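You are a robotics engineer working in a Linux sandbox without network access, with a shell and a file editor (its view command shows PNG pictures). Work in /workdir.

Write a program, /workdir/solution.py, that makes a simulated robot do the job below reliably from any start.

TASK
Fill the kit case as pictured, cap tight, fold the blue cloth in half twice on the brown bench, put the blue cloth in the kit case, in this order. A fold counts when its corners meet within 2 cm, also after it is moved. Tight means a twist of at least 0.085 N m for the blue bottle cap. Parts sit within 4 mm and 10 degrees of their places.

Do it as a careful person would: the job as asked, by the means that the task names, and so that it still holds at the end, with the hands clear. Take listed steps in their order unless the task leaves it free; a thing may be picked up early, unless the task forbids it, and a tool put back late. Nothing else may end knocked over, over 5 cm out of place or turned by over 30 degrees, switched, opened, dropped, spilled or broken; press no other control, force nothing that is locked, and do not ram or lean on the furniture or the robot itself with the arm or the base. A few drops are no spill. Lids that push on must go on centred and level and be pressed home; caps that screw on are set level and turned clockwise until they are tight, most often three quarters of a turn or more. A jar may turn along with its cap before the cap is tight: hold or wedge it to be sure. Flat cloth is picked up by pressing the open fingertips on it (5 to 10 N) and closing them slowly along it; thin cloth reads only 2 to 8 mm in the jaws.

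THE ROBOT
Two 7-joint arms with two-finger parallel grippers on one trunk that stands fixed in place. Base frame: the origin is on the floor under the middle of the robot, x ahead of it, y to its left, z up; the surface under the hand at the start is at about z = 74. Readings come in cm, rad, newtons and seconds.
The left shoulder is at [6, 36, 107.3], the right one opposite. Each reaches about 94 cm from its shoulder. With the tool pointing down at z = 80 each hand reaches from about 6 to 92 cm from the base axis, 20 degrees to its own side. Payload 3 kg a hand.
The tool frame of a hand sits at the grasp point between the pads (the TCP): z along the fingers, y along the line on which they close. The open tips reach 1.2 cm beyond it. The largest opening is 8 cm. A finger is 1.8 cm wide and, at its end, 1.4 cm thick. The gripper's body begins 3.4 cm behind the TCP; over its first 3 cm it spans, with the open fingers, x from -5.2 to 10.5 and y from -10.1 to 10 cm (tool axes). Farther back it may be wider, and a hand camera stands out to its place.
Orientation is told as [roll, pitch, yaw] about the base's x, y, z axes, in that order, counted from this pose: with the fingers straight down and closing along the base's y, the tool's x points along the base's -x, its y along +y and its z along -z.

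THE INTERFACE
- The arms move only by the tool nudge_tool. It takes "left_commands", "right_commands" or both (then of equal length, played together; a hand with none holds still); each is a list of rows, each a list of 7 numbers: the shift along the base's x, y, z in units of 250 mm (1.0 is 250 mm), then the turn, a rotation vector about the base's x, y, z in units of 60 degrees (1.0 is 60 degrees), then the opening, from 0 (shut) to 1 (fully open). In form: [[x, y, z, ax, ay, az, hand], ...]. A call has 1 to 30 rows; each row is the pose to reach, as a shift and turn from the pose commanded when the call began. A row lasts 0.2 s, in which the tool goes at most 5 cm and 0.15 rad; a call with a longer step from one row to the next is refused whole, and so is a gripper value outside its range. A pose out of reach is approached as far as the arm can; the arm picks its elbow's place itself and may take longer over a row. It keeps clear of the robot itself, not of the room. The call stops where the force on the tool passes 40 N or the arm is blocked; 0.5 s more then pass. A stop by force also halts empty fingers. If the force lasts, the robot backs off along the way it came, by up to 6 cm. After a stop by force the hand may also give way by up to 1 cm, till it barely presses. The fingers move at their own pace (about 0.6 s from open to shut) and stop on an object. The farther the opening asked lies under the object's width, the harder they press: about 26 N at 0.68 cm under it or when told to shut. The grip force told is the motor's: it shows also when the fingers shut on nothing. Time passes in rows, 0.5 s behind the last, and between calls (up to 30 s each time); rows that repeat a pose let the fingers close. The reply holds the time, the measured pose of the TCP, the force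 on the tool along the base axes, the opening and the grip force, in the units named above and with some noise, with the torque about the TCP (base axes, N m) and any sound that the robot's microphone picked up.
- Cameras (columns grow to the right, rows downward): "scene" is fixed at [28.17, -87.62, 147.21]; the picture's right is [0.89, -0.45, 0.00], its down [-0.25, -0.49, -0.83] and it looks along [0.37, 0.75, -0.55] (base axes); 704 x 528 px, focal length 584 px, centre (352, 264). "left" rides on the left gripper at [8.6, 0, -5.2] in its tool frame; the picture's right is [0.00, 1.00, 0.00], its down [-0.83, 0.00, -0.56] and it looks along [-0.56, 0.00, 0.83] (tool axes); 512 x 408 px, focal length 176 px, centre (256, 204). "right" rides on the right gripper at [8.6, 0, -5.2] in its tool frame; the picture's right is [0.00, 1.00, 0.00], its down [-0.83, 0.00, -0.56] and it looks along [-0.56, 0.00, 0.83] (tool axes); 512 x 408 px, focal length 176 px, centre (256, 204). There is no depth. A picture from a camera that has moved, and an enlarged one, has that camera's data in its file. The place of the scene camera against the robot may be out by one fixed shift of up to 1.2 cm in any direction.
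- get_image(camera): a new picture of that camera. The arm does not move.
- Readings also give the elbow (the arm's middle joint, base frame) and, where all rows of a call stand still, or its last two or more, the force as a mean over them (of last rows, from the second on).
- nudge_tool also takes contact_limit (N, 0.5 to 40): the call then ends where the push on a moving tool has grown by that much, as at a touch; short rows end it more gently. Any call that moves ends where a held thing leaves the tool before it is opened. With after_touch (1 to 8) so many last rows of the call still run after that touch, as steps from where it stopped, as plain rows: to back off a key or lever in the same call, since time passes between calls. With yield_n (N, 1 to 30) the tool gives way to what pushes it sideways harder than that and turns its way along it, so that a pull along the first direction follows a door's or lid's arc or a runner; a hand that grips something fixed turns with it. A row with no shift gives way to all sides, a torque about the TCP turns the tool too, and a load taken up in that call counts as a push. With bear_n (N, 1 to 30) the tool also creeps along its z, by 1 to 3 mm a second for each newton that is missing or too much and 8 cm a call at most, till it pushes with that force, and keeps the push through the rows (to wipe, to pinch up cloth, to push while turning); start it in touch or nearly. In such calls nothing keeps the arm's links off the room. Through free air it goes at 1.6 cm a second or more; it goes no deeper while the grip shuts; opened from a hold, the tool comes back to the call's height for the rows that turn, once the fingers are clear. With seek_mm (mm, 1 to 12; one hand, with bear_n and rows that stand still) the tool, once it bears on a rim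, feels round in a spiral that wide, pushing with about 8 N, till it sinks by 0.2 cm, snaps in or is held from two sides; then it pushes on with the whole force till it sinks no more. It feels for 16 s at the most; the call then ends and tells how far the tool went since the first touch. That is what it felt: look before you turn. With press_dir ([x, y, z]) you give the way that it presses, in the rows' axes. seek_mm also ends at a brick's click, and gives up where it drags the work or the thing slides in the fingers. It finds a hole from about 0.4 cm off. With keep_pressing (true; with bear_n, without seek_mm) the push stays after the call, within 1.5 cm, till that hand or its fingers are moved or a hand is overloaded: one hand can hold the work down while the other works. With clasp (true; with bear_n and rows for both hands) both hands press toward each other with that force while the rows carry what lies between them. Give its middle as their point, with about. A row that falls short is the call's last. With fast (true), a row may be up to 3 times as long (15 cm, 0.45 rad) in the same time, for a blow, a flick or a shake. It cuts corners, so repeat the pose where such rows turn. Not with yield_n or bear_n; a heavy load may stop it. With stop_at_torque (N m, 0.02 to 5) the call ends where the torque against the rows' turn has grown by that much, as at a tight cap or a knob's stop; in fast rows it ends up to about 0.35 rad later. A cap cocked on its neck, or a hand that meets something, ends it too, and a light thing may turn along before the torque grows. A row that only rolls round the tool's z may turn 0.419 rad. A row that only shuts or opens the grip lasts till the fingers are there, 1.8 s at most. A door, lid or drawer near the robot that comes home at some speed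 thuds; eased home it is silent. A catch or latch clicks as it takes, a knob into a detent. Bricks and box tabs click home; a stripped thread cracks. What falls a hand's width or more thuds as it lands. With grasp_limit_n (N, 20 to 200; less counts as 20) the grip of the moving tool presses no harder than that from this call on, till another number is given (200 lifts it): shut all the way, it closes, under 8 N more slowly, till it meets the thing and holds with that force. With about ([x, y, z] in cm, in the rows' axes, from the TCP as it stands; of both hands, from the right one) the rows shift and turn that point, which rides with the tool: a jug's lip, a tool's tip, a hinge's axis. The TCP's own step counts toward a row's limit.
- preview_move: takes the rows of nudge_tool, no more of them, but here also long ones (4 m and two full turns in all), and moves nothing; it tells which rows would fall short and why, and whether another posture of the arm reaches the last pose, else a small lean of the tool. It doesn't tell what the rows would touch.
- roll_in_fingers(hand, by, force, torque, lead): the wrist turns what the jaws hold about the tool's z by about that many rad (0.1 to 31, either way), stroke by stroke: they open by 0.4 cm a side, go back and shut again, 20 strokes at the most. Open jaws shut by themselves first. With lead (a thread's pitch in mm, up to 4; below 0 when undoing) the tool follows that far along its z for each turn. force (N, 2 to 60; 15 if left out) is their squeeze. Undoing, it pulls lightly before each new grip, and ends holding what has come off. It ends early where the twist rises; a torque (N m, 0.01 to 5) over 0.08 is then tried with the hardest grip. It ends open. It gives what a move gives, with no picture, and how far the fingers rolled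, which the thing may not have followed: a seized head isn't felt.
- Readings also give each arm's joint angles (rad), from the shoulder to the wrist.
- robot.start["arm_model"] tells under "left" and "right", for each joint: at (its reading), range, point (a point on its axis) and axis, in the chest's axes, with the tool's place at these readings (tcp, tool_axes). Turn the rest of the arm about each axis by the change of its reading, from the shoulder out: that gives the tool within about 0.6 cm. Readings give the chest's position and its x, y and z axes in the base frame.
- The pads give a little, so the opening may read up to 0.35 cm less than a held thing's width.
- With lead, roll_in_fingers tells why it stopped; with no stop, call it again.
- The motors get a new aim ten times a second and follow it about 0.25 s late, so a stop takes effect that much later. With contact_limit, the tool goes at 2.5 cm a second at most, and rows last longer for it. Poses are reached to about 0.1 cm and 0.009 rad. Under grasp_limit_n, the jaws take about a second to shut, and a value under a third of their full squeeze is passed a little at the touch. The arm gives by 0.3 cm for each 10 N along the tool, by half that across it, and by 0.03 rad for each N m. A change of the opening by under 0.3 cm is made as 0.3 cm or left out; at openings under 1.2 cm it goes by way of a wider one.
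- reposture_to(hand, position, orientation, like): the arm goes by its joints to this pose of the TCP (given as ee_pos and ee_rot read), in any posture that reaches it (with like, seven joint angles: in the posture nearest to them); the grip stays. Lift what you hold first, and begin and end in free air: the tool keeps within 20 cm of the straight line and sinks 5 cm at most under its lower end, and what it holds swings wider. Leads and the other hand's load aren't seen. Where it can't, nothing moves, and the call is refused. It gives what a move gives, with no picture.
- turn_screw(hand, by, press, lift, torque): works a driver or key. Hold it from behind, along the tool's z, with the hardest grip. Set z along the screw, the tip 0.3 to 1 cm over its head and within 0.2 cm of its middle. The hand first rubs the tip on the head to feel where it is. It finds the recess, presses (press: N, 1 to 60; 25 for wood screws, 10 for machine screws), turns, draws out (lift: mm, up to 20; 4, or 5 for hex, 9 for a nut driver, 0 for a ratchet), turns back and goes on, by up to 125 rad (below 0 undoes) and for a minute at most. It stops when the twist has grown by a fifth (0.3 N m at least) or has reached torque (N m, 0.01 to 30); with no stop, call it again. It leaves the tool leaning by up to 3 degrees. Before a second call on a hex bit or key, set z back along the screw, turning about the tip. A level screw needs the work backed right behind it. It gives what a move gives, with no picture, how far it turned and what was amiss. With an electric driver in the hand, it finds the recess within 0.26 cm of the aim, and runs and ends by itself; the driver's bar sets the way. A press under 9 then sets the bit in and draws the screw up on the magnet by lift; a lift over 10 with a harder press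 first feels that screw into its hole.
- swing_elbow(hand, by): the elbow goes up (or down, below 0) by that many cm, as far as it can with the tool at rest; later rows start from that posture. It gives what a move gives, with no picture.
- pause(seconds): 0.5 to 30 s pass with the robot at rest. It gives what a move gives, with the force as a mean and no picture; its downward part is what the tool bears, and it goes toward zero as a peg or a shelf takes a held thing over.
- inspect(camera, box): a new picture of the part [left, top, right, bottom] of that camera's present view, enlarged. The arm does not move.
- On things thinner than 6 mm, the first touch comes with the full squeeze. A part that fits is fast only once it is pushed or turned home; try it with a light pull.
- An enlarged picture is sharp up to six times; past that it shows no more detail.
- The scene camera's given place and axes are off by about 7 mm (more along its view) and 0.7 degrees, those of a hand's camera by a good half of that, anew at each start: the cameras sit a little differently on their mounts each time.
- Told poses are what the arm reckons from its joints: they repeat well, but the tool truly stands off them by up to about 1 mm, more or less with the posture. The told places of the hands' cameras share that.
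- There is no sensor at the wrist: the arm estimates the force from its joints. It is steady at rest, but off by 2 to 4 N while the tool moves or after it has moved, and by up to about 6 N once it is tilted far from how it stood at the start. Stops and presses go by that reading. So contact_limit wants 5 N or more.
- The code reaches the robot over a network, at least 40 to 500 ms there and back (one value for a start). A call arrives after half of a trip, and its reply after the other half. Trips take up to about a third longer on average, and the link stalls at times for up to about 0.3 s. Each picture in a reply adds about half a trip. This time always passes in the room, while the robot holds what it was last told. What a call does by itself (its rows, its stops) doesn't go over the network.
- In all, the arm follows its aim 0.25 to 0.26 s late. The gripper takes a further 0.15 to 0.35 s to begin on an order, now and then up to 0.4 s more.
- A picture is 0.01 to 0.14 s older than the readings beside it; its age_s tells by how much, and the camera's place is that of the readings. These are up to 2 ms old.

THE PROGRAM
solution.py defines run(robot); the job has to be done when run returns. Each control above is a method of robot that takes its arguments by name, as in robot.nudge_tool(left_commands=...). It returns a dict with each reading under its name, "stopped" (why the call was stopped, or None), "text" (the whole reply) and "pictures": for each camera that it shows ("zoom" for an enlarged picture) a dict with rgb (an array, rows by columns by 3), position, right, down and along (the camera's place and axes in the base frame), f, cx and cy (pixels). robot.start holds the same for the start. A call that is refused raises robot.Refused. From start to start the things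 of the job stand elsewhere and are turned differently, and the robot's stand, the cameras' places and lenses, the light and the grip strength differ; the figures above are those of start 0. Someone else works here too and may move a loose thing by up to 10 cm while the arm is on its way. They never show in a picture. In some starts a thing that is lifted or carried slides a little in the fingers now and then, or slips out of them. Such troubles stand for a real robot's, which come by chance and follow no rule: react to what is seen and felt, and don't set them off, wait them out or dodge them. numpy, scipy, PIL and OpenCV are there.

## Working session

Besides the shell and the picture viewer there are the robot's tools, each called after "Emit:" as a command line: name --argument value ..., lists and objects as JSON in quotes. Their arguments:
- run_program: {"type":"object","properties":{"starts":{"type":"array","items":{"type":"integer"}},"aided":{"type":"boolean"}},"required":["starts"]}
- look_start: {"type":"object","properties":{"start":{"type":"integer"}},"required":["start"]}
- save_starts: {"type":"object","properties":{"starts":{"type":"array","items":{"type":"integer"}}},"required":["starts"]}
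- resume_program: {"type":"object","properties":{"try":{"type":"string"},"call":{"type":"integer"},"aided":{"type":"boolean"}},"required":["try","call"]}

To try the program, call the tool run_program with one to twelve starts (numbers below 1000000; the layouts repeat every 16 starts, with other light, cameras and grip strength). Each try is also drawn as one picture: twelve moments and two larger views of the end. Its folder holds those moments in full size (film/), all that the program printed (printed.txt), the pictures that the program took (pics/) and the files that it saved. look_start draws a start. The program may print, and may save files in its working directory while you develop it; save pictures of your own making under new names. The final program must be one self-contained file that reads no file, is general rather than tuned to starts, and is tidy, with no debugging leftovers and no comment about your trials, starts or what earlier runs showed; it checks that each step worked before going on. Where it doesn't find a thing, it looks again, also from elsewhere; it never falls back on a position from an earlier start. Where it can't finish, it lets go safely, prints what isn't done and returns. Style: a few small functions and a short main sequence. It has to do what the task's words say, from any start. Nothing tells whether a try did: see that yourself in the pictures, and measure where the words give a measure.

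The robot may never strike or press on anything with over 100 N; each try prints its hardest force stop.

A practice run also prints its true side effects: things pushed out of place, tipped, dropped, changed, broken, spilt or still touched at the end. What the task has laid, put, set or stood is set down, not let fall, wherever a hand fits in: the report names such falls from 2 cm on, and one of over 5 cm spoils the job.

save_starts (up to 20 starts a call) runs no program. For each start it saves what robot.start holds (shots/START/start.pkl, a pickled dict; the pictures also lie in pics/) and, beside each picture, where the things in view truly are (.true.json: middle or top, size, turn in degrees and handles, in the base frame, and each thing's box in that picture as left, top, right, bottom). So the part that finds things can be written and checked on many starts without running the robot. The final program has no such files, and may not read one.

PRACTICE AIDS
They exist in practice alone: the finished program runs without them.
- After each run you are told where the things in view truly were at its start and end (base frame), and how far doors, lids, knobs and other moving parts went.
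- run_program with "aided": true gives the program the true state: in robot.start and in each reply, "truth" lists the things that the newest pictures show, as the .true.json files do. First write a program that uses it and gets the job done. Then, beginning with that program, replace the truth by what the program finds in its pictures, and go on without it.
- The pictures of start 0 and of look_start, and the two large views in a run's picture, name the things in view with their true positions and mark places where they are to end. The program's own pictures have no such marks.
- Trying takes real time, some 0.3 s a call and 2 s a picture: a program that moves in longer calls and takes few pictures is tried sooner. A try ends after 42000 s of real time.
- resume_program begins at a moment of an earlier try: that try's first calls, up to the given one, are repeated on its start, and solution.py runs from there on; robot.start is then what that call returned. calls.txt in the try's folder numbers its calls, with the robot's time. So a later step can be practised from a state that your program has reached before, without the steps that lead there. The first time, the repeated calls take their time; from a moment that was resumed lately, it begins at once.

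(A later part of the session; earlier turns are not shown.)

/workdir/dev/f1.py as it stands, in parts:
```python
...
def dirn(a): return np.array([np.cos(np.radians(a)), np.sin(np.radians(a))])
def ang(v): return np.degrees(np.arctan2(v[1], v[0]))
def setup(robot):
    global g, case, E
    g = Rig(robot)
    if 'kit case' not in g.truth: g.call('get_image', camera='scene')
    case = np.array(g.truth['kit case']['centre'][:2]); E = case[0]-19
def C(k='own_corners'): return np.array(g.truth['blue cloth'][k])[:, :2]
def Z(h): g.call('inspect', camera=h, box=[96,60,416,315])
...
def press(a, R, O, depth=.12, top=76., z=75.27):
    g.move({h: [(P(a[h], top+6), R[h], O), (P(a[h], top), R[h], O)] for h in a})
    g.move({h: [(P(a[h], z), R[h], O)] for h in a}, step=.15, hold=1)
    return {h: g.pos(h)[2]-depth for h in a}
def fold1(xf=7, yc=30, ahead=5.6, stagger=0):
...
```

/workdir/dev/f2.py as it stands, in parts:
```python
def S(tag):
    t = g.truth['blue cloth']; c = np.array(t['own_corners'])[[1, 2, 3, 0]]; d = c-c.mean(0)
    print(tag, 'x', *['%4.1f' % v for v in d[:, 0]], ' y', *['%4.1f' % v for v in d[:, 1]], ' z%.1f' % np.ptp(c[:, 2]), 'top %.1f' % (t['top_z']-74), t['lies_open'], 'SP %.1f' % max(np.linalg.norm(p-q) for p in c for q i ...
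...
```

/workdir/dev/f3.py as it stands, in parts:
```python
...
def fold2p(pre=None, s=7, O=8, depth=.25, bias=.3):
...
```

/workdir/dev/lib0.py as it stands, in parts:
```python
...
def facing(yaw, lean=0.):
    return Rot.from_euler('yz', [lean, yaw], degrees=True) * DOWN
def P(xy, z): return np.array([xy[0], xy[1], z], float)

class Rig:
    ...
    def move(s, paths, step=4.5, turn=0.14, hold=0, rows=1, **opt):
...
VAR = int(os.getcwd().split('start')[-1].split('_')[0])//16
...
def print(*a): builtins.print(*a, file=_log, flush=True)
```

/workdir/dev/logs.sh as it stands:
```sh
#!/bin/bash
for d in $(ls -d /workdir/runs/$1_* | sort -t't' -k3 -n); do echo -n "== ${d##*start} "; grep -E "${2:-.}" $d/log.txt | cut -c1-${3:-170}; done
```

Emit:
run_program --starts '[0,16,32,48,64,80,96,112,128,144,160,176]' --aided true

```text
start 0: the program ran to its end; ended at 95 s after 37 calls; force stops 0; side effects: none; picture: runs/021_start0/film.png
truly, at the start (base frame, cm): silver dip bottle middle [71.6, 45.4, 77.6], turned 162.0 degrees; red polish pot middle [42.6, 40.7, 76.1], turned 57.0 degrees; round brush middle [70.7, 36.8, 79.2], turned 89.0 degrees; blue bottle cap middle [42.3, 31.1, 74.8], turned 29.0 degrees; white pot lid middle [52.6, 33.1, 74.5], turned 79.0 degrees; blue cloth middle [51.8, 6.5, 74.0], its own corners [[35.5, 21.6, 74.1], [36.8, -8.7, 74.1], [67.1, -8.0, 74.1], [65.9, 22.2, 74.1]], 100% lying open; brown bench top [64.0, 8.0, 74.0], turned -90.0 degrees; kit case top [46.0, -22.0, 74.4], turned -90.0 degrees; brush block middle [70.7, 36.8, 75.2], turned -91.0 degrees; kit case middle [49.0, -22.0, 75.5], turned -90.0 degrees
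truly, at the end (base frame, cm): blue bottle cap middle [42.3, 31.1, 74.8], turned 29.0 degrees; white pot lid middle [52.6, 33.1, 74.5], turned 79.0 degrees; blue cloth middle [47.1, -16.7, 76.0], its own corners [[39.2, -14.4, 75.6], [39.0, -10.3, 77.6], [47.8, -4.2, 74.1], [48.5, -7.5, 75.7]], 32% lying open; brown bench top [64.0, 8.0, 74.0], turned -90.0 degrees; kit case top [46.0, -22.0, 74.4], turned -90.0 degrees; kit case middle [49.0, -22.0, 75.5], turned -90.0 degrees; care kit leaflet middle [84.4, -3.9, 87.3], turned -85.0 degrees

start 16: the program ran to its end; ended at 86 s after 38 calls; force stops 0; side effects: none; picture: runs/021_start16/film.png
truly, at the start (base frame, cm): silver dip bottle middle [71.6, 45.4, 77.6], turned 162.0 degrees; red polish pot middle [42.6, 40.7, 76.1], turned 57.0 degrees; round brush middle [70.7, 36.8, 79.2], turned 89.0 degrees; blue bottle cap middle [42.3, 31.1, 74.8], turned 29.0 degrees; white pot lid middle [52.6, 33.1, 74.5], turned 79.0 degrees; blue cloth middle [51.8, 6.5, 74.0], its own corners [[35.5, 21.6, 74.1], [36.8, -8.7, 74.1], [67.1, -8.0, 74.1], [65.9, 22.2, 74.1]], 100% lying open; brown bench top [64.0, 8.0, 74.0], turned -90.0 degrees; kit case top [46.0, -22.0, 74.4], turned -90.0 degrees; care kit leaflet middle [84.4, -3.9, 87.3], turned -85.0 degrees; kit case middle [49.0, -22.0, 75.5], turned -90.0 degrees; brush block middle [70.7, 36.8, 75.2], turned -91.0 degrees
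truly, at the end (base frame, cm): silver dip bottle middle [71.6, 45.4, 77.6], turned 162.0 degrees; red polish pot middle [42.6, 40.7, 76.1], turned 57.0 degrees; blue bottle cap middle [42.3, 31.1, 74.8], turned 29.0 degrees; white pot lid middle [52.6, 33.1, 74.5], turned 79.0 degrees; blue cloth middle [46.4, -20.5, 75.1], its own corners [[39.2, -15.0, 74.7], [40.2, -11.8, 77.1], [38.9, -13.2, 74.9], [41.7, -13.8, 74.8]], 28% lying open; brown bench top [64.0, 8.0, 74.0], turned -90.0 degrees; kit case top [46.0, -22.0, 74.4], turned -90.0 degrees; kit case middle [49.0, -22.0, 75.5], turned -90.0 degrees; care kit leaflet middle [84.4, -3.9, 87.3], turned -85.0 degrees

start 32: the program ran to its end; ended at 101 s after 38 calls; force stops 0; side effects: none; picture: runs/021_start32/film.png
truly, at the start (base frame, cm): silver dip bottle middle [71.6, 45.4, 77.6], turned 162.0 degrees; red polish pot middle [42.6, 40.7, 76.1], turned 57.0 degrees; round brush middle [70.7, 36.8, 79.2], turned 89.0 degrees; blue bottle cap middle [42.3, 31.1, 74.8], turned 29.0 degrees; white pot lid middle [52.6, 33.1, 74.5], turned 79.0 degrees; blue cloth middle [51.8, 6.5, 74.0], its own corners [[35.5, 21.6, 74.1], [36.8, -8.7, 74.1], [67.1, -8.0, 74.1], [65.9, 22.2, 74.1]], 100% lying open; brown bench top [64.0, 8.0, 74.0], turned -90.0 degrees; kit case top [46.0, -22.0, 74.4], turned -90.0 degrees; brush block middle [70.7, 36.8, 75.2], turned -91.0 degrees; kit case middle [49.0, -22.0, 75.5], turned -90.0 degrees
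truly, at the end (base frame, cm): silver dip bottle middle [71.6, 45.4, 77.6], turned 162.0 degrees; round brush middle [70.7, 36.8, 79.2], turned 89.0 degrees; blue bottle cap middle [42.3, 31.1, 74.8], turned 29.0 degrees; white pot lid middle [52.6, 33.1, 74.5], turned 79.0 degrees; blue cloth middle [46.7, -22.4, 75.4], its own corners [[38.3, -17.1, 74.5], [44.3, -15.4, 74.5], [43.4, -11.6, 74.7], [42.0, -14.4, 74.5]], 26% lying open; brown bench top [64.0, 8.0, 74.0], turned -90.0 degrees; kit case top [46.0, -22.0, 74.4], turned -90.0 degrees; kit case middle [49.0, -22.0, 75.5], turned -90.0 degrees; brush block middle [70.7, 36.8, 75.2], turned -91.0 degrees; care kit leaflet middle [84.4, -3.9, 87.3], turned -85.0 degrees

start 48: the program ran to its end; ended at 82 s after 32 calls; force stops 0; side effects: none; picture: runs/021_start48/film.png
truly, at the start (base frame, cm): silver dip bottle middle [71.6, 45.4, 77.6], turned 162.0 degrees; red polish pot middle [42.6, 40.7, 76.1], turned 57.0 degrees; round brush middle [70.7, 36.8, 79.2], turned 89.0 degrees; blue bottle cap middle [42.3, 31.1, 74.8], turned 29.0 degrees; white pot lid middle [52.6, 33.1, 74.5], turned 79.0 degrees; blue cloth middle [51.8, 6.5, 74.0], its own corners [[35.5, 21.6, 74.1], [36.8, -8.7, 74.1], [67.1, -8.0, 74.1], [65.9, 22.2, 74.1]], 100% lying open; brown bench top [64.0, 8.0, 74.0], turned -90.0 degrees; kit case top [46.0, -22.0, 74.4], turned -90.0 degrees; care kit leaflet middle [84.4, -3.9, 87.3], turned -85.0 degrees; brush block middle [70.7, 36.8, 75.2], turned -91.0 degrees; kit case middle [49.0, -22.0, 75.5], turned -90.0 degrees
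truly, at the end (base frame, cm): silver dip bottle middle [71.6, 45.4, 77.6], turned 162.0 degrees; red polish pot middle [42.6, 40.7, 76.1], turned 57.0 degrees; round brush middle [70.7, 36.8, 79.2], turned 89.0 degrees; blue bottle cap middle [42.3, 31.1, 74.8], turned 26.0 degrees; white pot lid middle [52.6, 33.1, 74.5], turned 79.0 degrees; blue cloth middle [45.6, -20.8, 75.3], its own corners [[37.0, -15.6, 74.5], [43.3, -12.7, 74.5], [40.3, -12.1, 74.5], [38.1, -14.6, 74.5]], 26% lying open; brown bench top [64.0, 8.0, 74.0], turned -90.0 degrees; kit case top [46.0, -22.0, 74.4], turned -90.0 degrees; kit case middle [49.0, -22.0, 75.5], turned -90.0 degrees; brush block middle [70.7, 36.8, 75.2], turned -91.0 degrees; care kit leaflet middle [84.4, -3.9, 87.3], turned -85.0 degrees

start 64: the program ran to its end; ended at 84 s after 36 calls; force stops 0; side effects: none; picture: runs/021_start64/film.png
truly, at the start (base frame, cm): silver dip bottle middle [71.6, 45.4, 77.6], turned 162.0 degrees; red polish pot middle [42.6, 40.7, 76.1], turned 57.0 degrees; round brush middle [70.7, 36.8, 79.2], turned 89.0 degrees; blue bottle cap middle [42.3, 31.1, 74.8], turned 29.0 degrees; white pot lid middle [52.6, 33.1, 74.5], turned 79.0 degrees; blue cloth middle [51.8, 6.5, 74.0], its own corners [[35.5, 21.6, 74.1], [36.8, -8.7, 74.1], [67.1, -8.0, 74.1], [65.9, 22.2, 74.1]], 100% lying open; brown bench top [64.0, 8.0, 74.0], turned -90.0 degrees; kit case top [46.0, -22.0, 74.4], turned -90.0 degrees; kit case middle [49.0, -22.0, 75.5], turned -90.0 degrees; care kit leaflet middle [84.4, -3.9, 87.3], turned -85.0 degrees; brush block middle [70.7, 36.8, 75.2], turned -91.0 degrees
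truly, at the end (base frame, cm): red polish pot middle [42.6, 40.7, 76.1], turned 57.0 degrees; blue bottle cap middle [42.3, 31.1, 74.8], turned 29.0 degrees; white pot lid middle [52.6, 33.1, 74.5], turned 79.0 degrees; blue cloth middle [46.4, -15.9, 75.8], its own corners [[38.5, -17.9, 74.5], [39.8, -12.4, 74.6], [52.8, -1.0, 74.1], [39.0, -6.0, 74.1]], 41% lying open; brown bench top [64.0, 8.0, 74.0], turned -90.0 degrees; kit case top [45.9, -22.7, 74.4], turned -89.0 degrees; kit case middle [48.9, -22.7, 75.5], turned -89.0 degrees; care kit leaflet middle [84.4, -3.9, 87.3], turned -85.0 degrees

start 80: the program ran to its end; ended at 93 s after 37 calls; force stops 0; side effects: none; picture: runs/021_start80/film.png
truly, at the start (base frame, cm): silver dip bottle middle [71.6, 45.4, 77.6], turned 162.0 degrees; red polish pot middle [42.6, 40.7, 76.1], turned 57.0 degrees; round brush middle [70.7, 36.8, 79.2], turned 89.0 degrees; blue bottle cap middle [42.3, 31.1, 74.8], turned 29.0 degrees; white pot lid middle [52.6, 33.1, 74.5], turned 79.0 degrees; blue cloth middle [51.8, 6.5, 74.0], its own corners [[35.5, 21.6, 74.1], [36.8, -8.7, 74.1], [67.1, -8.0, 74.1], [65.9, 22.2, 74.1]], 100% lying open; brown bench top [64.0, 8.0, 74.0], turned -90.0 degrees; kit case top [46.0, -22.0, 74.4], turned -90.0 degrees; brush block middle [70.7, 36.8, 75.2], turned -91.0 degrees; care kit leaflet middle [84.4, -3.9, 87.3], turned -85.0 degrees; kit case middle [49.0, -22.0, 75.5], turned -90.0 degrees
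truly, at the end (base frame, cm): silver dip bottle middle [71.6, 45.4, 77.6], turned 162.0 degrees; round brush middle [70.7, 36.8, 79.2], turned 89.0 degrees; white pot lid middle [52.6, 33.1, 74.5], turned 79.0 degrees; blue cloth middle [46.1, -16.3, 75.8], its own corners [[38.8, -17.5, 74.5], [39.3, -11.9, 74.5], [53.8, -1.9, 74.1], [36.3, -8.4, 74.2]], 40% lying open; brown bench top [64.0, 8.0, 74.0], turned -90.0 degrees; kit case top [46.0, -22.1, 74.4], turned -90.0 degrees; kit case middle [49.0, -22.1, 75.5], turned -90.0 degrees; care kit leaflet middle [84.4, -3.9, 87.3], turned -85.0 degrees

start 96: the program ran to its end; ended at 104 s after 37 calls; force stops 0; side effects: none; picture: runs/021_start96/film.png
truly, at the start (base frame, cm): silver dip bottle middle [71.6, 45.4, 77.6], turned 162.0 degrees; red polish pot middle [42.6, 40.7, 76.1], turned 57.0 degrees; round brush middle [70.7, 36.9, 79.2], turned 89.0 degrees; blue bottle cap middle [42.3, 31.1, 74.8], turned 29.0 degrees; white pot lid middle [52.5, 33.1, 74.5], turned 79.0 degrees; blue cloth middle [51.8, 6.5, 74.0], its own corners [[35.5, 21.6, 74.1], [36.8, -8.7, 74.1], [67.1, -8.0, 74.1], [65.9, 22.3, 74.1]], 100% lying open; brown bench top [64.0, 8.0, 74.0], turned -90.0 degrees; kit case top [46.0, -22.0, 74.4], turned -90.0 degrees; kit case middle [49.0, -22.0, 75.5], turned -90.0 degrees; brush block middle [70.7, 36.9, 75.2], turned -91.0 degrees; care kit leaflet middle [84.4, -3.9, 87.3], turned -85.0 degrees
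truly, at the end (base frame, cm): silver dip bottle middle [71.6, 45.4, 77.6], turned 162.0 degrees; red polish pot middle [42.6, 40.7, 76.1], turned 57.0 degrees; round brush middle [70.7, 36.9, 79.2], turned 89.0 degrees; blue bottle cap middle [42.3, 31.1, 74.8], turned 29.0 degrees; white pot lid middle [52.5, 33.1, 74.5], turned 79.0 degrees; blue cloth middle [47.8, -20.2, 75.4], its own corners [[39.4, -14.8, 74.5], [42.4, -12.3, 74.6], [44.3, -11.1, 78.3], [44.1, -12.7, 75.1]], 28% lying open; brown bench top [64.0, 8.0, 74.0], turned -90.0 degrees; kit case top [46.0, -22.0, 74.4], turned -90.0 degrees; kit case middle [49.0, -22.0, 75.5], turned -90.0 degrees; brush block middle [70.7, 36.9, 75.2], turned -91.0 degrees; care kit leaflet middle [84.4, -3.9, 87.3], turned -85.0 degrees

start 112: the program ran to its end; ended at 89 s after 31 calls; force stops 0; side effects: none; picture: runs/021_start112/film.png
truly, at the start (base frame, cm): silver dip bottle middle [71.6, 45.4, 77.6], turned 162.0 degrees; red polish pot middle [42.6, 40.7, 76.1], turned 57.0 degrees; round brush middle [70.7, 36.8, 79.2], turned 89.0 degrees; blue bottle cap middle [42.3, 31.1, 74.8], turned 29.0 degrees; white pot lid middle [52.6, 33.1, 74.5], turned 79.0 degrees; blue cloth middle [51.8, 6.5, 74.0], its own corners [[35.5, 21.6, 74.1], [36.8, -8.7, 74.1], [67.1, -8.0, 74.1], [65.9, 22.2, 74.1]], 100% lying open; brown bench top [64.0, 8.0, 74.0], turned -90.0 degrees; kit case top [46.0, -22.0, 74.4], turned -90.0 degrees; kit case middle [49.0, -22.0, 75.5], turned -90.0 degrees; brush block middle [70.7, 36.8, 75.2], turned -91.0 degrees
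truly, at the end (base frame, cm): silver dip bottle middle [71.6, 45.4, 77.6], turned 162.0 degrees; red polish pot middle [42.6, 40.7, 76.1], turned 57.0 degrees; blue bottle cap middle [42.3, 31.1, 74.8], turned 29.0 degrees; blue cloth middle [46.4, -23.7, 75.2], its own corners [[34.8, -26.6, 75.8], [38.9, -22.9, 74.4], [54.8, -10.9, 74.1], [41.4, -14.8, 77.3]], 38% lying open; brown bench top [64.0, 8.0, 74.0], turned -90.0 degrees; kit case top [45.1, -24.8, 74.4], turned -85.0 degrees; kit case middle [48.1, -24.6, 75.5], turned -85.0 degrees; care kit leaflet middle [84.4, -3.9, 87.3], turned -85.0 degrees

start 128: the program ran to its end; ended at 89 s after 32 calls; force stops 0; side effects: none; picture: runs/021_start128/film.png
truly, at the start (base frame, cm): silver dip bottle middle [71.6, 45.4, 77.6], turned 162.0 degrees; red polish pot middle [42.6, 40.7, 76.1], turned 57.0 degrees; round brush middle [70.7, 36.9, 79.2], turned 89.0 degrees; blue bottle cap middle [42.3, 31.1, 74.8], turned 29.0 degrees; white pot lid middle [52.5, 33.1, 74.5], turned 79.0 degrees; blue cloth middle [51.8, 6.5, 74.0], its own corners [[35.5, 21.6, 74.1], [36.8, -8.7, 74.1], [67.1, -8.0, 74.1], [65.9, 22.3, 74.1]], 100% lying open; brown bench top [64.0, 8.0, 74.0], turned -90.0 degrees; kit case top [46.0, -22.0, 74.4], turned -90.0 degrees; care kit leaflet middle [84.4, -3.9, 87.3], turned -85.0 degrees; kit case middle [49.0, -22.0, 75.5], turned -90.0 degrees
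truly, at the end (base frame, cm): silver dip bottle middle [71.6, 45.4, 77.6], turned 162.0 degrees; red polish pot middle [42.6, 40.7, 76.1], turned 57.0 degrees; round brush middle [70.7, 36.9, 79.2], turned 89.0 degrees; blue bottle cap middle [42.3, 31.1, 74.8], turned 29.0 degrees; blue cloth middle [46.7, -22.3, 75.1], its own corners [[38.6, -17.4, 74.7], [43.6, -12.0, 74.9], [39.8, -14.3, 74.5], [38.0, -17.2, 74.5]], 30% lying open; brown bench top [64.0, 8.0, 74.0], turned -90.0 degrees; kit case top [46.0, -22.0, 74.4], turned -90.0 degrees; kit case middle [49.0, -22.0, 75.5], turned -90.0 degrees; brush block middle [70.7, 36.9, 75.2], turned -91.0 degrees; care kit leaflet middle [84.4, -3.9, 87.3], turned -85.0 degrees

start 144: the program ran to its end; ended at 82 s after 32 calls; force stops 0; side effects: none; picture: runs/021_start144/film.png
truly, at the start (base frame, cm): silver dip bottle middle [71.6, 45.4, 77.6], turned 162.0 degrees; red polish pot middle [42.6, 40.7, 76.1], turned 57.0 degrees; round brush middle [70.7, 36.8, 79.2], turned 89.0 degrees; blue bottle cap middle [42.3, 31.1, 74.8], turned 29.0 degrees; white pot lid middle [52.6, 33.1, 74.5], turned 79.0 degrees; blue cloth middle [51.8, 6.5, 74.0], its own corners [[35.5, 21.6, 74.1], [36.8, -8.7, 74.1], [67.1, -8.0, 74.1], [65.9, 22.2, 74.1]], 100% lying open; brown bench top [64.0, 8.0, 74.0], turned -90.0 degrees; kit case top [46.0, -22.0, 74.4], turned -90.0 degrees; care kit leaflet middle [84.4, -3.9, 87.3], turned -85.0 degrees; kit case middle [49.0, -22.0, 75.5], turned -90.0 degrees; brush block middle [70.7, 36.8, 75.2], turned -91.0 degrees
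truly, at the end (base frame, cm): silver dip bottle middle [71.6, 45.4, 77.6], turned 162.0 degrees; red polish pot middle [42.6, 40.7, 76.1], turned 57.0 degrees; round brush middle [70.7, 36.8, 79.2], turned 89.0 degrees; blue bottle cap middle [42.3, 31.1, 74.8], turned 29.0 degrees; white pot lid middle [52.6, 33.1, 74.5], turned 79.0 degrees; blue cloth middle [47.7, -17.0, 76.3], its own corners [[35.6, -16.9, 74.5], [43.2, -18.5, 74.5], [57.5, -6.2, 74.1], [52.5, -4.3, 74.5]], 35% lying open; brown bench top [64.0, 8.0, 74.0], turned -90.0 degrees; kit case top [46.0, -22.0, 74.4], turned -90.0 degrees; kit case middle [49.0, -22.0, 75.5], turned -90.0 degrees; brush block middle [70.7, 36.8, 75.2], turned -91.0 degrees; care kit leaflet middle [84.4, -3.9, 87.3], turned -85.0 degrees

start 160: the program ran to its end; ended at 84 s after 31 calls; force stops 0; side effects: none; picture: runs/021_start160/film.png
truly, at the start (base frame, cm): silver dip bottle middle [71.6, 45.4, 77.6], turned 162.0 degrees; red polish pot middle [42.6, 40.7, 76.1], turned 57.0 degrees; round brush middle [70.7, 36.8, 79.2], turned 89.0 degrees; blue bottle cap middle [42.3, 31.1, 74.8], turned 29.0 degrees; white pot lid middle [52.6, 33.1, 74.5], turned 79.0 degrees; blue cloth middle [51.8, 6.5, 74.0], its own corners [[35.5, 21.6, 74.1], [36.8, -8.7, 74.1], [67.1, -8.0, 74.1], [65.9, 22.2, 74.1]], 100% lying open; brown bench top [64.0, 8.0, 74.0], turned -90.0 degrees; kit case top [46.0, -22.0, 74.4], turned -90.0 degrees; brush block middle [70.7, 36.8, 75.2], turned -91.0 degrees; kit case middle [49.0, -22.0, 75.5], turned -90.0 degrees; care kit leaflet middle [84.4, -3.9, 87.3], turned -85.0 degrees
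truly, at the end (base frame, cm): silver dip bottle middle [71.6, 45.4, 77.6], turned 162.0 degrees; red polish pot middle [42.6, 40.7, 76.1], turned 57.0 degrees; round brush middle [70.7, 36.8, 79.2], turned 89.0 degrees; blue bottle cap middle [42.3, 31.1, 74.8], turned 29.0 degrees; blue cloth middle [46.9, -13.5, 75.8], its own corners [[39.5, -15.1, 75.6], [41.9, -5.8, 74.1], [41.5, -3.2, 74.1], [45.8, -2.6, 74.9]], 32% lying open; brown bench top [64.0, 8.0, 74.0], turned -90.0 degrees; kit case top [46.0, -22.0, 74.4], turned -90.0 degrees; kit case middle [49.0, -22.0, 75.5], turned -90.0 degrees; brush block middle [70.7, 36.8, 75.2], turned -91.0 degrees; care kit leaflet middle [84.4, -3.9, 87.3], turned -85.0 degrees

start 176: the program ran to its end; ended at 95 s after 36 calls; force stops 0; side effects: none; picture: runs/021_start176/film.png
truly, at the start (base frame, cm): silver dip bottle middle [71.6, 45.4, 77.6], turned 162.0 degrees; red polish pot middle [42.6, 40.7, 76.1], turned 57.0 degrees; round brush middle [70.7, 36.8, 79.2], turned 89.0 degrees; blue bottle cap middle [42.3, 31.1, 74.8], turned 29.0 degrees; white pot lid middle [52.6, 33.1, 74.5], turned 79.0 degrees; blue cloth middle [51.8, 6.5, 74.0], its own corners [[35.5, 21.6, 74.1], [36.8, -8.7, 74.1], [67.1, -8.0, 74.1], [65.9, 22.2, 74.1]], 100% lying open; brown bench top [64.0, 8.0, 74.0], turned -90.0 degrees; kit case top [46.0, -22.0, 74.4], turned -90.0 degrees; kit case middle [49.0, -22.0, 75.5], turned -90.0 degrees; care kit leaflet middle [84.4, -3.9, 87.3], turned -85.0 degrees; brush block middle [70.7, 36.8, 75.2], turned -91.0 degrees
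truly, at the end (base frame, cm): silver dip bottle middle [71.6, 45.4, 77.6], turned 162.0 degrees; round brush middle [70.7, 36.8, 79.2], turned 89.0 degrees; blue bottle cap middle [42.3, 31.1, 74.8], turned 29.0 degrees; blue cloth middle [46.4, -23.0, 75.6], its own corners [[39.9, -17.7, 74.8], [39.8, -16.8, 74.5], [38.7, -15.1, 74.5], [38.8, -17.7, 74.8]], 24% lying open; brown bench top [64.0, 8.0, 74.0], turned -90.0 degrees; kit case top [46.0, -22.0, 74.4], turned -90.0 degrees; kit case middle [49.0, -22.0, 75.5], turned -90.0 degrees; brush block middle [70.7, 36.8, 75.2], turned -91.0 degrees; care kit leaflet middle [84.4, -3.9, 87.3], turned -85.0 degrees
```

```bash
cd /workdir; dev/logs.sh 021 "variant|f1err|pre|shut|fold2|carry|STOP" 200
```

```text
== 0 variant (None, ((13.5, 8, 3, 0), 7.5, 8, 0.25), (5, 4))
fold1 36.6,23.0,0.1 36.4,-6.5,0.1 37.0,-7.3,0.1 37.6,22.9,0.1 top 75.9 0.52 spread 30.3
f1err [-1.   0.1] [-0.6  0.8]
pre drawn [-0.3  0.6  0.6 -0.4]
shut w0.53 F3 drawn [-3.9  3.5  2.6 -3.8]
fold2 x  0.8 -0.4  0.4 -0.8  y -0.7  1.9 -0.5 -0.5  z0.3 top 2.7 0.28 SP 2.8
shut w1.20 F6
carry x -4.6  4.2  4.9 -4.4  y -1.2  4.9  1.6 -5.3  z3.5 top 5.6 0.32 SP 13.4
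== 16 variant (None, ((13.5, 6, 0, 3), 7.5, 8, 0.1), (5, 4))
fold1 37.4,22.3,0.2 38.5,-7.3,0.2 37.3,-7.1,0.1 38.3,23.1,0.1 top 75.9 0.53 spread 30.4
f1err [-0.9 -0.8] [ 1.2 -0.2]
pre drawn [-0.9  0.6  0.5 -1.2]
shut w0.27 F4 drawn [-4.2  4.6  3.6 -4.3]
fold2 x  1.3 -0.4  0.6 -1.4  y -0.1  0.7  0.1 -0.9  z0.1 top 3.8 0.27 SP 2.8
shut w1.10 F4
carry x  0.2 -1.1  1.7 -0.8  y  1.6  0.2 -0.4 -1.6  z2.4 top 3.7 0.28 SP 4.1
== 32 variant (None, ((13.5, 8, 0, 3), 7.5, 8, -0.2), (5.5, 4))
fold1 36.5,22.6,0.2 37.4,-7.2,0.1 37.1,-7.2,0.1 37.7,23.1,0.1 top 75.9 0.52 spread 30.3
f1err [-1.2 -0.5] [0.3 0. ]
pre drawn [-1.6  1.6  1.5 -1.8]
shut w0.27 F0 drawn [-2.9  3.9  1.6 -3.1]
fold2 x  1.3 -0.0  0.2 -1.4  y -1.3  1.8  0.2 -0.7  z0.2 top 2.2 0.28 SP 3.4
shut w0.46 F6
carry x  2.3  1.4  0.0 -3.7  y -0.8  3.0  0.2 -2.5  z0.2 top 3.8 0.26 SP 7.5
== 48 variant (None, (None, 12, 8, 0.4), (5.5, 4))
fold1 37.4,22.9,0.2 37.6,-6.5,0.2 37.1,-7.1,0.1 37.8,23.1,0.1 top 75.8 0.53 spread 30.2
f1err [-0.4 -0.2] [0.5 0.6]
shut w0.35 F8 drawn [-1.8  2.6  1.3 -1.7]
fold2 x  1.8  1.6 -1.4 -2.0  y -2.2  0.9  0.8  0.6  z0.0 top 4.0 0.24 SP 4.7
shut w0.34 F2
carry x  3.6  0.6 -1.6 -2.7  y  1.1  1.7 -0.8 -1.8  z0.0 top 4.8 0.26 SP 6.9
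== 64 variant ((5,), ((13.5, 8, 3, 0), 7.5, 8, 0.25), (4.5, 4))
fold1 40.2,24.5,0.1 38.1,-5.8,0.1 39.6,-8.1,0.1 37.7,21.8,0.1 top 75.5 0.55 spread 32.6
f1err [2.5 2.7] [-1.5  2.3]
pre drawn [-0.3  0.3  0.6  0. ]
shut w0.25 F5 drawn [-4.3  3.7  3.  -2.2]
fold2 x -1.2  1.4 -1.1  0.8  y -2.6  2.5 -0.3  0.4  z0.4 top 3.1 0.3 SP 5.7
shut w0.18 F5
carry x -2.7 10.3 -3.5 -4.0  y -3.1  8.3  3.3 -8.6  z0.5 top 5.2 0.41 SP 22.1
== 80 variant ((5,), ((13.5, 6, 0, 3), 7.5, 8, 0.1), (4.5, 4))
fold1 39.6,23.7,0.1 39.1,-6.6,0.2 40.2,-8.3,0.1 37.4,21.0,0.1 top 75.5 0.54 spread 32.0
f1err [2.2 2.7] [-1.1  1.7]
pre drawn [-0.9 -0.1  0.1  0. ]
shut w0.27 F5 drawn [-4.7  4.   3.8 -3.3]
fold2 x -0.1  1.4 -1.8  0.5  y -0.9  1.6 -1.4  0.7  z0.1 top 2.6 0.29 SP 4.3
shut w0.19 F6
carry x -2.8 11.8 -5.8 -3.2  y -2.0  8.0  1.5 -7.6  z0.4 top 5.0 0.4 SP 21.6
== 96 variant ((5,), ((13.5, 8, 0, 3), 7.5, 8, -0.2), (5, 4))
fold1 40.5,24.3,0.1 38.5,-5.9,0.1 40.1,-8.2,0.1 38.1,21.7,0.1 top 75.5 0.56 spread 32.5
f1err [2.4 2.6] [-1.6  2.3]
pre drawn [-0.6  0.6  1.3 -0.1]
shut w0.30 F0 drawn [-2.9  2.9  2.1 -2.3]
fold2 x  0.4  2.1 -2.3 -0.3  y -1.5  2.1 -1.4  0.7  z0.0 top 3.6 0.29 SP 5.6
shut w0.30 F5
carry x -0.1  1.8  1.6 -3.1  y  0.4  1.6  0.0 -2.1  z3.8 top 5.2 0.28 SP 7.2
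== 112 variant ((5,), (None, 12, 8, 0.4), (5, 4))
fold1 40.4,24.2,0.1 38.4,-5.6,0.2 38.8,-5.8,0.1 38.0,21.3,0.1 top 75.5 0.54 spread 30.0
f1err [2.4 2.9] [-0.4  0.2]
shut w0.52 F9 drawn [-1.8  2.2  0.9 -0.5]
fold2 x -3.0  3.9 -1.2  0.2  y -2.5  3.4 -0.6 -0.4  z0.1 top 2.9 0.32 SP 9.1
shut w0.23 F7
carry x -3.6 12.3 -1.1 -7.7  y -4.1  7.9  4.0 -7.8  z3.2 top 4.1 0.38 SP 25.5
== 128 variant ((5, 9, 4), (None, 7.5, 8, 0.25), (5.5, 4))
fold1 42.3,24.2,0.1 38.9,-6.0,0.1 40.4,-8.2,0.1 39.5,21.9,0.1 top 76.7 0.53 spread 32.5
f1err [2.8 2.3] [-1.5  2.2]
shut w0.23 F4 drawn [-3.3  3.1  1.6 -1. ]
fold2 x -1.1  1.9 -0.8  0.0  y -2.6  2.5  0.0  0.0  z0.2 top 2.7 0.31 SP 5.9
shut w0.43 F6
carry x  3.6 -0.2 -2.0 -1.4  y  3.2  0.9 -2.0 -2.2  z0.4 top 4.0 0.3 SP 7.7
== 144 variant ((5, 10, 7), (None, 7.5, 8, 0.1), (5.5, 4))
fold1 40.2,23.4,0.1 41.4,-6.8,0.2 41.6,-6.7,0.1 42.0,22.9,0.1 top 77.2 0.47 spread 30.2
f1err [-1.8  0.5] [-0.2 -0.1]
shut w0.18 F1 drawn [0.5 2.6 2.  1.8]
fold2 x -1.1  7.4  2.0 -8.2  y -0.1 -1.1  0.8  0.4  z0.0 top 4.2 0.33 SP 15.7
shut w0.85 F4
carry x -4.0 10.3  5.3 -11.6  y -7.0  5.3  7.2 -5.4  z0.4 top 5.9 0.35 SP 24.4
== 160 variant ((6,), (None, 7.5, 8, 0.25), (6.5, 4))
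fold1 40.0,23.2,0.2 40.7,-7.1,0.2 38.1,-6.9,0.1 38.4,22.6,0.1 top 75.6 0.58 spread 30.3
f1err [1.6 0.6] [ 2.6 -0.2]
shut w0.23 F6 drawn [-3.   3.6  2.2 -1. ]
fold2 x  0.6 -0.6  0.1 -0.0  y -1.7  0.5  1.7 -0.5  z0.4 top 3.8 0.29 SP 3.4
shut w1.17 F9
carry x -0.3 -0.7  3.6 -2.7  y  0.9  3.5  4.1 -8.4  z1.5 top 5.2 0.32 SP 14.0
== 176 variant ((6,), ((13.5, 8, 3, 0), 7.5, 6, 0.12), (6.5, 4))
fold1 40.5,23.1,0.2 41.3,-7.2,0.2 38.9,-7.2,0.1 38.9,22.6,0.1 top 75.5 0.56 spread 30.3
f1err [1.6 0.5] [2.4 0. ]
pre drawn [-0.6  0.8  0.5 -0.3]
shut w0.31 F4 drawn [-3.7  3.3  2.  -2.4]
fold2 x -0.1 -0.4 -0.2  0.6  y -1.2  1.7  0.0 -0.6  z0.3 top 3.0 0.29 SP 2.9
shut w0.39 F8
carry x  0.5 -0.6 -0.5  0.6  y  0.0  1.7 -0.9 -0.9  z0.3 top 5.0 0.24 SP 2.9
```

```bash
cd /workdir/dev; cat > f4.py <<'EOF'
def funnel(O, extra, O1=None, step=.4):
    h = 'right'
    k = C('corners'); o = np.argsort(k[:, 1]); v = k[o[2:]].mean(0)-k[o[:2]].mean(0); y = ang(v)-135; d = dirn(y)
    tip = C().mean(0); a, b = tip+d*(O/2-.9-3.5), tip+d*(O/2-.9+extra)
    z = press({h: a}, {h: facing(y)}, O, .05, top=76., z=75.15)[h]
    g.move({h: [(P(a, z), None, O), (P(b, z), None, O)]}, step=step, hold=2)
    if O1: g.move({h: [(None, None, O+(O1-O)*k/8) for k in range(1, 9)]}, hold=2)
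    Z(h); S(' in  ')
    g.move({h: [(P(b-2*d, z+.2), None, 8), (P(b-3*d, 79), None, 8), (P(b, 82), None, 8)]}, step=1)
    Z(h); S('out  ')
EOF
cat > e8.py <<'EOF'
def run(robot):
    setup(robot)
    f2, f3 = VARS[VAR]
    print('variant', VARS[VAR])
    if fold1():
        fold2p(*f2)
        for f in f3: funnel(*f)
A = (13.5, 8, 3, 0)
VARS = [(f2, f3) for f2 in ((None, 8.5, 8, .25, 0), (A, 7.5, 8, .25, 0)) for f3 in ([(5, 1), (5, 3)], [(8, 1), (8, 3)], [(8, -1, 4), (8, 0, 4)])]
EOF
cat lib0.py f1.py f2.py f3.py f4.py e8.py > ../solution.py
```

```text
(no output)
```

Emit:
run_program --starts '[0,16,32,48,64,80]' --aided true

```text
start 0: the program ran to its end; ended at 80 s after 35 calls; force stops 0; side effects: none; picture: runs/022_start0/film.png
truly, at the start (base frame, cm): silver dip bottle middle [71.6, 45.4, 77.6], turned 162.0 degrees; red polish pot middle [42.6, 40.7, 76.1], turned 57.0 degrees; round brush middle [70.7, 36.8, 79.2], turned 89.0 degrees; blue bottle cap middle [42.3, 31.1, 74.8], turned 29.0 degrees; white pot lid middle [52.6, 33.1, 74.5], turned 79.0 degrees; blue cloth middle [51.8, 6.5, 74.0], its own corners [[35.5, 21.6, 74.1], [36.8, -8.7, 74.1], [67.1, -8.0, 74.1], [65.9, 22.2, 74.1]], 100% lying open; brown bench top [64.0, 8.0, 74.0], turned -90.0 degrees; kit case top [46.0, -22.0, 74.4], turned -90.0 degrees; brush block middle [70.7, 36.8, 75.2], turned -91.0 degrees; kit case middle [49.0, -22.0, 75.5], turned -90.0 degrees
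truly, at the end (base frame, cm): silver dip bottle middle [71.6, 45.4, 77.6], turned 162.0 degrees; round brush middle [70.7, 36.8, 79.2], turned 89.0 degrees; blue bottle cap middle [42.3, 31.1, 74.8], turned 29.0 degrees; white pot lid middle [52.6, 33.1, 74.5], turned 79.0 degrees; blue cloth middle [47.0, 8.9, 74.9], its own corners [[39.9, 16.1, 74.1], [40.0, 12.7, 74.1], [45.1, 17.5, 74.1], [41.8, 16.7, 74.2]], 28% lying open; brown bench top [64.0, 8.0, 74.0], turned -90.0 degrees; kit case top [46.0, -22.0, 74.4], turned -90.0 degrees; brush block middle [70.7, 36.8, 75.2], turned -91.0 degrees; kit case middle [49.0, -22.0, 75.5], turned -90.0 degrees; care kit leaflet middle [84.4, -3.9, 87.3], turned -85.0 degrees

start 16: the program ran to its end; ended at 79 s after 35 calls; force stops 0; side effects: none; picture: runs/022_start16/film.png
truly, at the start (base frame, cm): silver dip bottle middle [71.6, 45.4, 77.6], turned 162.0 degrees; red polish pot middle [42.6, 40.7, 76.1], turned 57.0 degrees; round brush middle [70.7, 36.8, 79.2], turned 89.0 degrees; blue bottle cap middle [42.3, 31.1, 74.8], turned 29.0 degrees; white pot lid middle [52.6, 33.1, 74.5], turned 79.0 degrees; blue cloth middle [51.8, 6.5, 74.0], its own corners [[35.5, 21.6, 74.1], [36.8, -8.7, 74.1], [67.1, -8.0, 74.1], [65.9, 22.2, 74.1]], 100% lying open; brown bench top [64.0, 8.0, 74.0], turned -90.0 degrees; kit case top [46.0, -22.0, 74.4], turned -90.0 degrees; care kit leaflet middle [84.4, -3.9, 87.3], turned -85.0 degrees; kit case middle [49.0, -22.0, 75.5], turned -90.0 degrees; brush block middle [70.7, 36.8, 75.2], turned -91.0 degrees
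truly, at the end (base frame, cm): silver dip bottle middle [71.6, 45.4, 77.6], turned 162.0 degrees; red polish pot middle [42.6, 40.7, 76.1], turned 57.0 degrees; round brush middle [70.7, 36.8, 79.2], turned 89.0 degrees; blue bottle cap middle [42.3, 31.1, 74.8], turned 29.0 degrees; white pot lid middle [52.6, 33.1, 74.5], turned 79.0 degrees; blue cloth middle [48.6, 7.0, 74.6], its own corners [[41.5, 13.8, 74.4], [43.1, 10.9, 74.0], [43.9, 15.3, 74.1], [44.6, 16.8, 74.2]], 28% lying open; brown bench top [64.0, 8.0, 74.0], turned -90.0 degrees; kit case top [46.0, -22.0, 74.4], turned -90.0 degrees; kit case middle [49.0, -22.0, 75.5], turned -90.0 degrees; brush block middle [70.7, 36.8, 75.2], turned -91.0 degrees; care kit leaflet middle [84.4, -3.9, 87.3], turned -85.0 degrees

start 32: the program ran to its end; ended at 102 s after 37 calls; force stops 0; side effects: none; picture: runs/022_start32/film.png
truly, at the start (base frame, cm): silver dip bottle middle [71.6, 45.4, 77.6], turned 162.0 degrees; red polish pot middle [42.6, 40.7, 76.1], turned 57.0 degrees; round brush middle [70.7, 36.8, 79.2], turned 89.0 degrees; blue bottle cap middle [42.3, 31.1, 74.8], turned 29.0 degrees; white pot lid middle [52.6, 33.1, 74.5], turned 79.0 degrees; blue cloth middle [51.8, 6.5, 74.0], its own corners [[35.5, 21.6, 74.1], [36.8, -8.7, 74.1], [67.1, -8.0, 74.1], [65.9, 22.2, 74.1]], 100% lying open; brown bench top [64.0, 8.0, 74.0], turned -90.0 degrees; kit case top [46.0, -22.0, 74.4], turned -90.0 degrees; brush block middle [70.7, 36.8, 75.2], turned -91.0 degrees; kit case middle [49.0, -22.0, 75.5], turned -90.0 degrees
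truly, at the end (base frame, cm): silver dip bottle middle [71.6, 45.4, 77.6], turned 162.0 degrees; round brush middle [70.7, 36.8, 79.2], turned 89.0 degrees; blue bottle cap middle [42.3, 31.1, 74.8], turned 29.0 degrees; white pot lid middle [52.6, 33.1, 74.5], turned 79.0 degrees; blue cloth middle [44.9, 9.5, 74.5], its own corners [[38.0, 17.1, 74.1], [39.7, 16.4, 74.1], [38.9, 17.4, 74.3], [39.2, 17.5, 75.6]], 26% lying open; brown bench top [64.0, 8.0, 74.0], turned -90.0 degrees; kit case top [46.0, -22.0, 74.4], turned -90.0 degrees; brush block middle [70.7, 36.8, 75.2], turned -91.0 degrees; kit case middle [49.0, -22.0, 75.5], turned -90.0 degrees

start 48: the program ran to its end; ended at 98 s after 40 calls; force stops 0; side effects: none; picture: runs/022_start48/film.png
truly, at the start (base frame, cm): silver dip bottle middle [71.6, 45.4, 77.6], turned 162.0 degrees; red polish pot middle [42.6, 40.7, 76.1], turned 57.0 degrees; round brush middle [70.7, 36.8, 79.2], turned 89.0 degrees; blue bottle cap middle [42.3, 31.1, 74.8], turned 29.0 degrees; white pot lid middle [52.6, 33.1, 74.5], turned 79.0 degrees; blue cloth middle [51.8, 6.5, 74.0], its own corners [[35.5, 21.6, 74.1], [36.8, -8.7, 74.1], [67.1, -8.0, 74.1], [65.9, 22.2, 74.1]], 100% lying open; brown bench top [64.0, 8.0, 74.0], turned -90.0 degrees; kit case top [46.0, -22.0, 74.4], turned -90.0 degrees; care kit leaflet middle [84.4, -3.9, 87.3], turned -85.0 degrees; brush block middle [70.7, 36.8, 75.2], turned -91.0 degrees; kit case middle [49.0, -22.0, 75.5], turned -90.0 degrees
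truly, at the end (base frame, cm): silver dip bottle middle [71.6, 45.4, 77.6], turned 162.0 degrees; round brush middle [70.7, 36.8, 79.2], turned 89.0 degrees; blue bottle cap middle [42.3, 31.1, 74.8], turned 29.0 degrees; white pot lid middle [52.6, 33.1, 74.5], turned 79.0 degrees; blue cloth middle [48.0, 4.8, 74.4], its own corners [[42.5, 12.7, 74.6], [40.8, 11.0, 74.7], [41.3, 12.8, 74.5], [44.6, 13.0, 75.1]], 28% lying open; brown bench top [64.0, 8.0, 74.0], turned -90.0 degrees; kit case top [46.0, -22.0, 74.4], turned -90.0 degrees; kit case middle [49.0, -22.0, 75.5], turned -90.0 degrees; brush block middle [70.7, 36.8, 75.2], turned -91.0 degrees; care kit leaflet middle [84.4, -3.9, 87.3], turned -85.0 degrees

start 64: the program ran to its end; ended at 84 s after 40 calls; force stops 0; side effects: none; picture: runs/022_start64/film.png
truly, at the start (base frame, cm): silver dip bottle middle [71.6, 45.4, 77.6], turned 162.0 degrees; red polish pot middle [42.6, 40.7, 76.1], turned 57.0 degrees; round brush middle [70.7, 36.8, 79.2], turned 89.0 degrees; blue bottle cap middle [42.3, 31.1, 74.8], turned 29.0 degrees; white pot lid middle [52.6, 33.1, 74.5], turned 79.0 degrees; blue cloth middle [51.8, 6.5, 74.0], its own corners [[35.5, 21.6, 74.1], [36.8, -8.7, 74.1], [67.1, -8.0, 74.1], [65.9, 22.2, 74.1]], 100% lying open; brown bench top [64.0, 8.0, 74.0], turned -90.0 degrees; kit case top [46.0, -22.0, 74.4], turned -90.0 degrees; kit case middle [49.0, -22.0, 75.5], turned -90.0 degrees; care kit leaflet middle [84.4, -3.9, 87.3], turned -85.0 degrees; brush block middle [70.7, 36.8, 75.2], turned -91.0 degrees
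truly, at the end (base frame, cm): silver dip bottle middle [71.6, 45.4, 77.6], turned 162.0 degrees; red polish pot middle [42.6, 40.7, 76.1], turned 57.0 degrees; round brush middle [70.7, 36.8, 79.2], turned 89.0 degrees; blue bottle cap middle [42.3, 31.1, 74.8], turned 29.0 degrees; white pot lid middle [52.6, 33.1, 74.5], turned 79.0 degrees; blue cloth middle [48.4, -0.3, 74.9], its own corners [[42.8, 7.0, 74.2], [44.0, 6.6, 74.1], [42.4, 7.7, 74.1], [44.4, 7.3, 74.3]], 26% lying open; brown bench top [64.0, 8.0, 74.0], turned -90.0 degrees; kit case top [46.0, -22.0, 74.4], turned -90.0 degrees; kit case middle [49.0, -22.0, 75.5], turned -90.0 degrees; brush block middle [70.7, 36.8, 75.2], turned -91.0 degrees; care kit leaflet middle [84.4, -3.9, 87.3], turned -85.0 degrees

start 80: the program ran to its end; ended at 104 s after 42 calls; force stops 0; side effects: none; picture: runs/022_start80/film.png
truly, at the start (base frame, cm): silver dip bottle middle [71.6, 45.4, 77.6], turned 162.0 degrees; red polish pot middle [42.6, 40.7, 76.1], turned 57.0 degrees; round brush middle [70.7, 36.8, 79.2], turned 89.0 degrees; blue bottle cap middle [42.3, 31.1, 74.8], turned 29.0 degrees; white pot lid middle [52.6, 33.1, 74.5], turned 79.0 degrees; blue cloth middle [51.8, 6.5, 74.0], its own corners [[35.5, 21.6, 74.1], [36.8, -8.7, 74.1], [67.1, -8.0, 74.1], [65.9, 22.2, 74.1]], 100% lying open; brown bench top [64.0, 8.0, 74.0], turned -90.0 degrees; kit case top [46.0, -22.0, 74.4], turned -90.0 degrees; brush block middle [70.7, 36.8, 75.2], turned -91.0 degrees; care kit leaflet middle [84.4, -3.9, 87.3], turned -85.0 degrees; kit case middle [49.0, -22.0, 75.5], turned -90.0 degrees
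truly, at the end (base frame, cm): silver dip bottle middle [71.6, 45.4, 77.6], turned 162.0 degrees; round brush middle [70.7, 36.8, 79.2], turned 89.0 degrees; blue bottle cap middle [42.3, 31.1, 74.8], turned 29.0 degrees; white pot lid middle [52.6, 33.1, 74.5], turned 79.0 degrees; blue cloth middle [44.9, 7.7, 74.5], its own corners [[38.4, 15.1, 74.5], [40.5, 14.0, 74.1], [39.2, 15.2, 74.8], [39.0, 15.2, 75.4]], 26% lying open; brown bench top [64.0, 8.0, 74.0], turned -90.0 degrees; kit case top [46.0, -22.0, 74.4], turned -90.0 degrees; kit case middle [49.0, -22.0, 75.5], turned -90.0 degrees; brush block middle [70.7, 36.8, 75.2], turned -91.0 degrees
```

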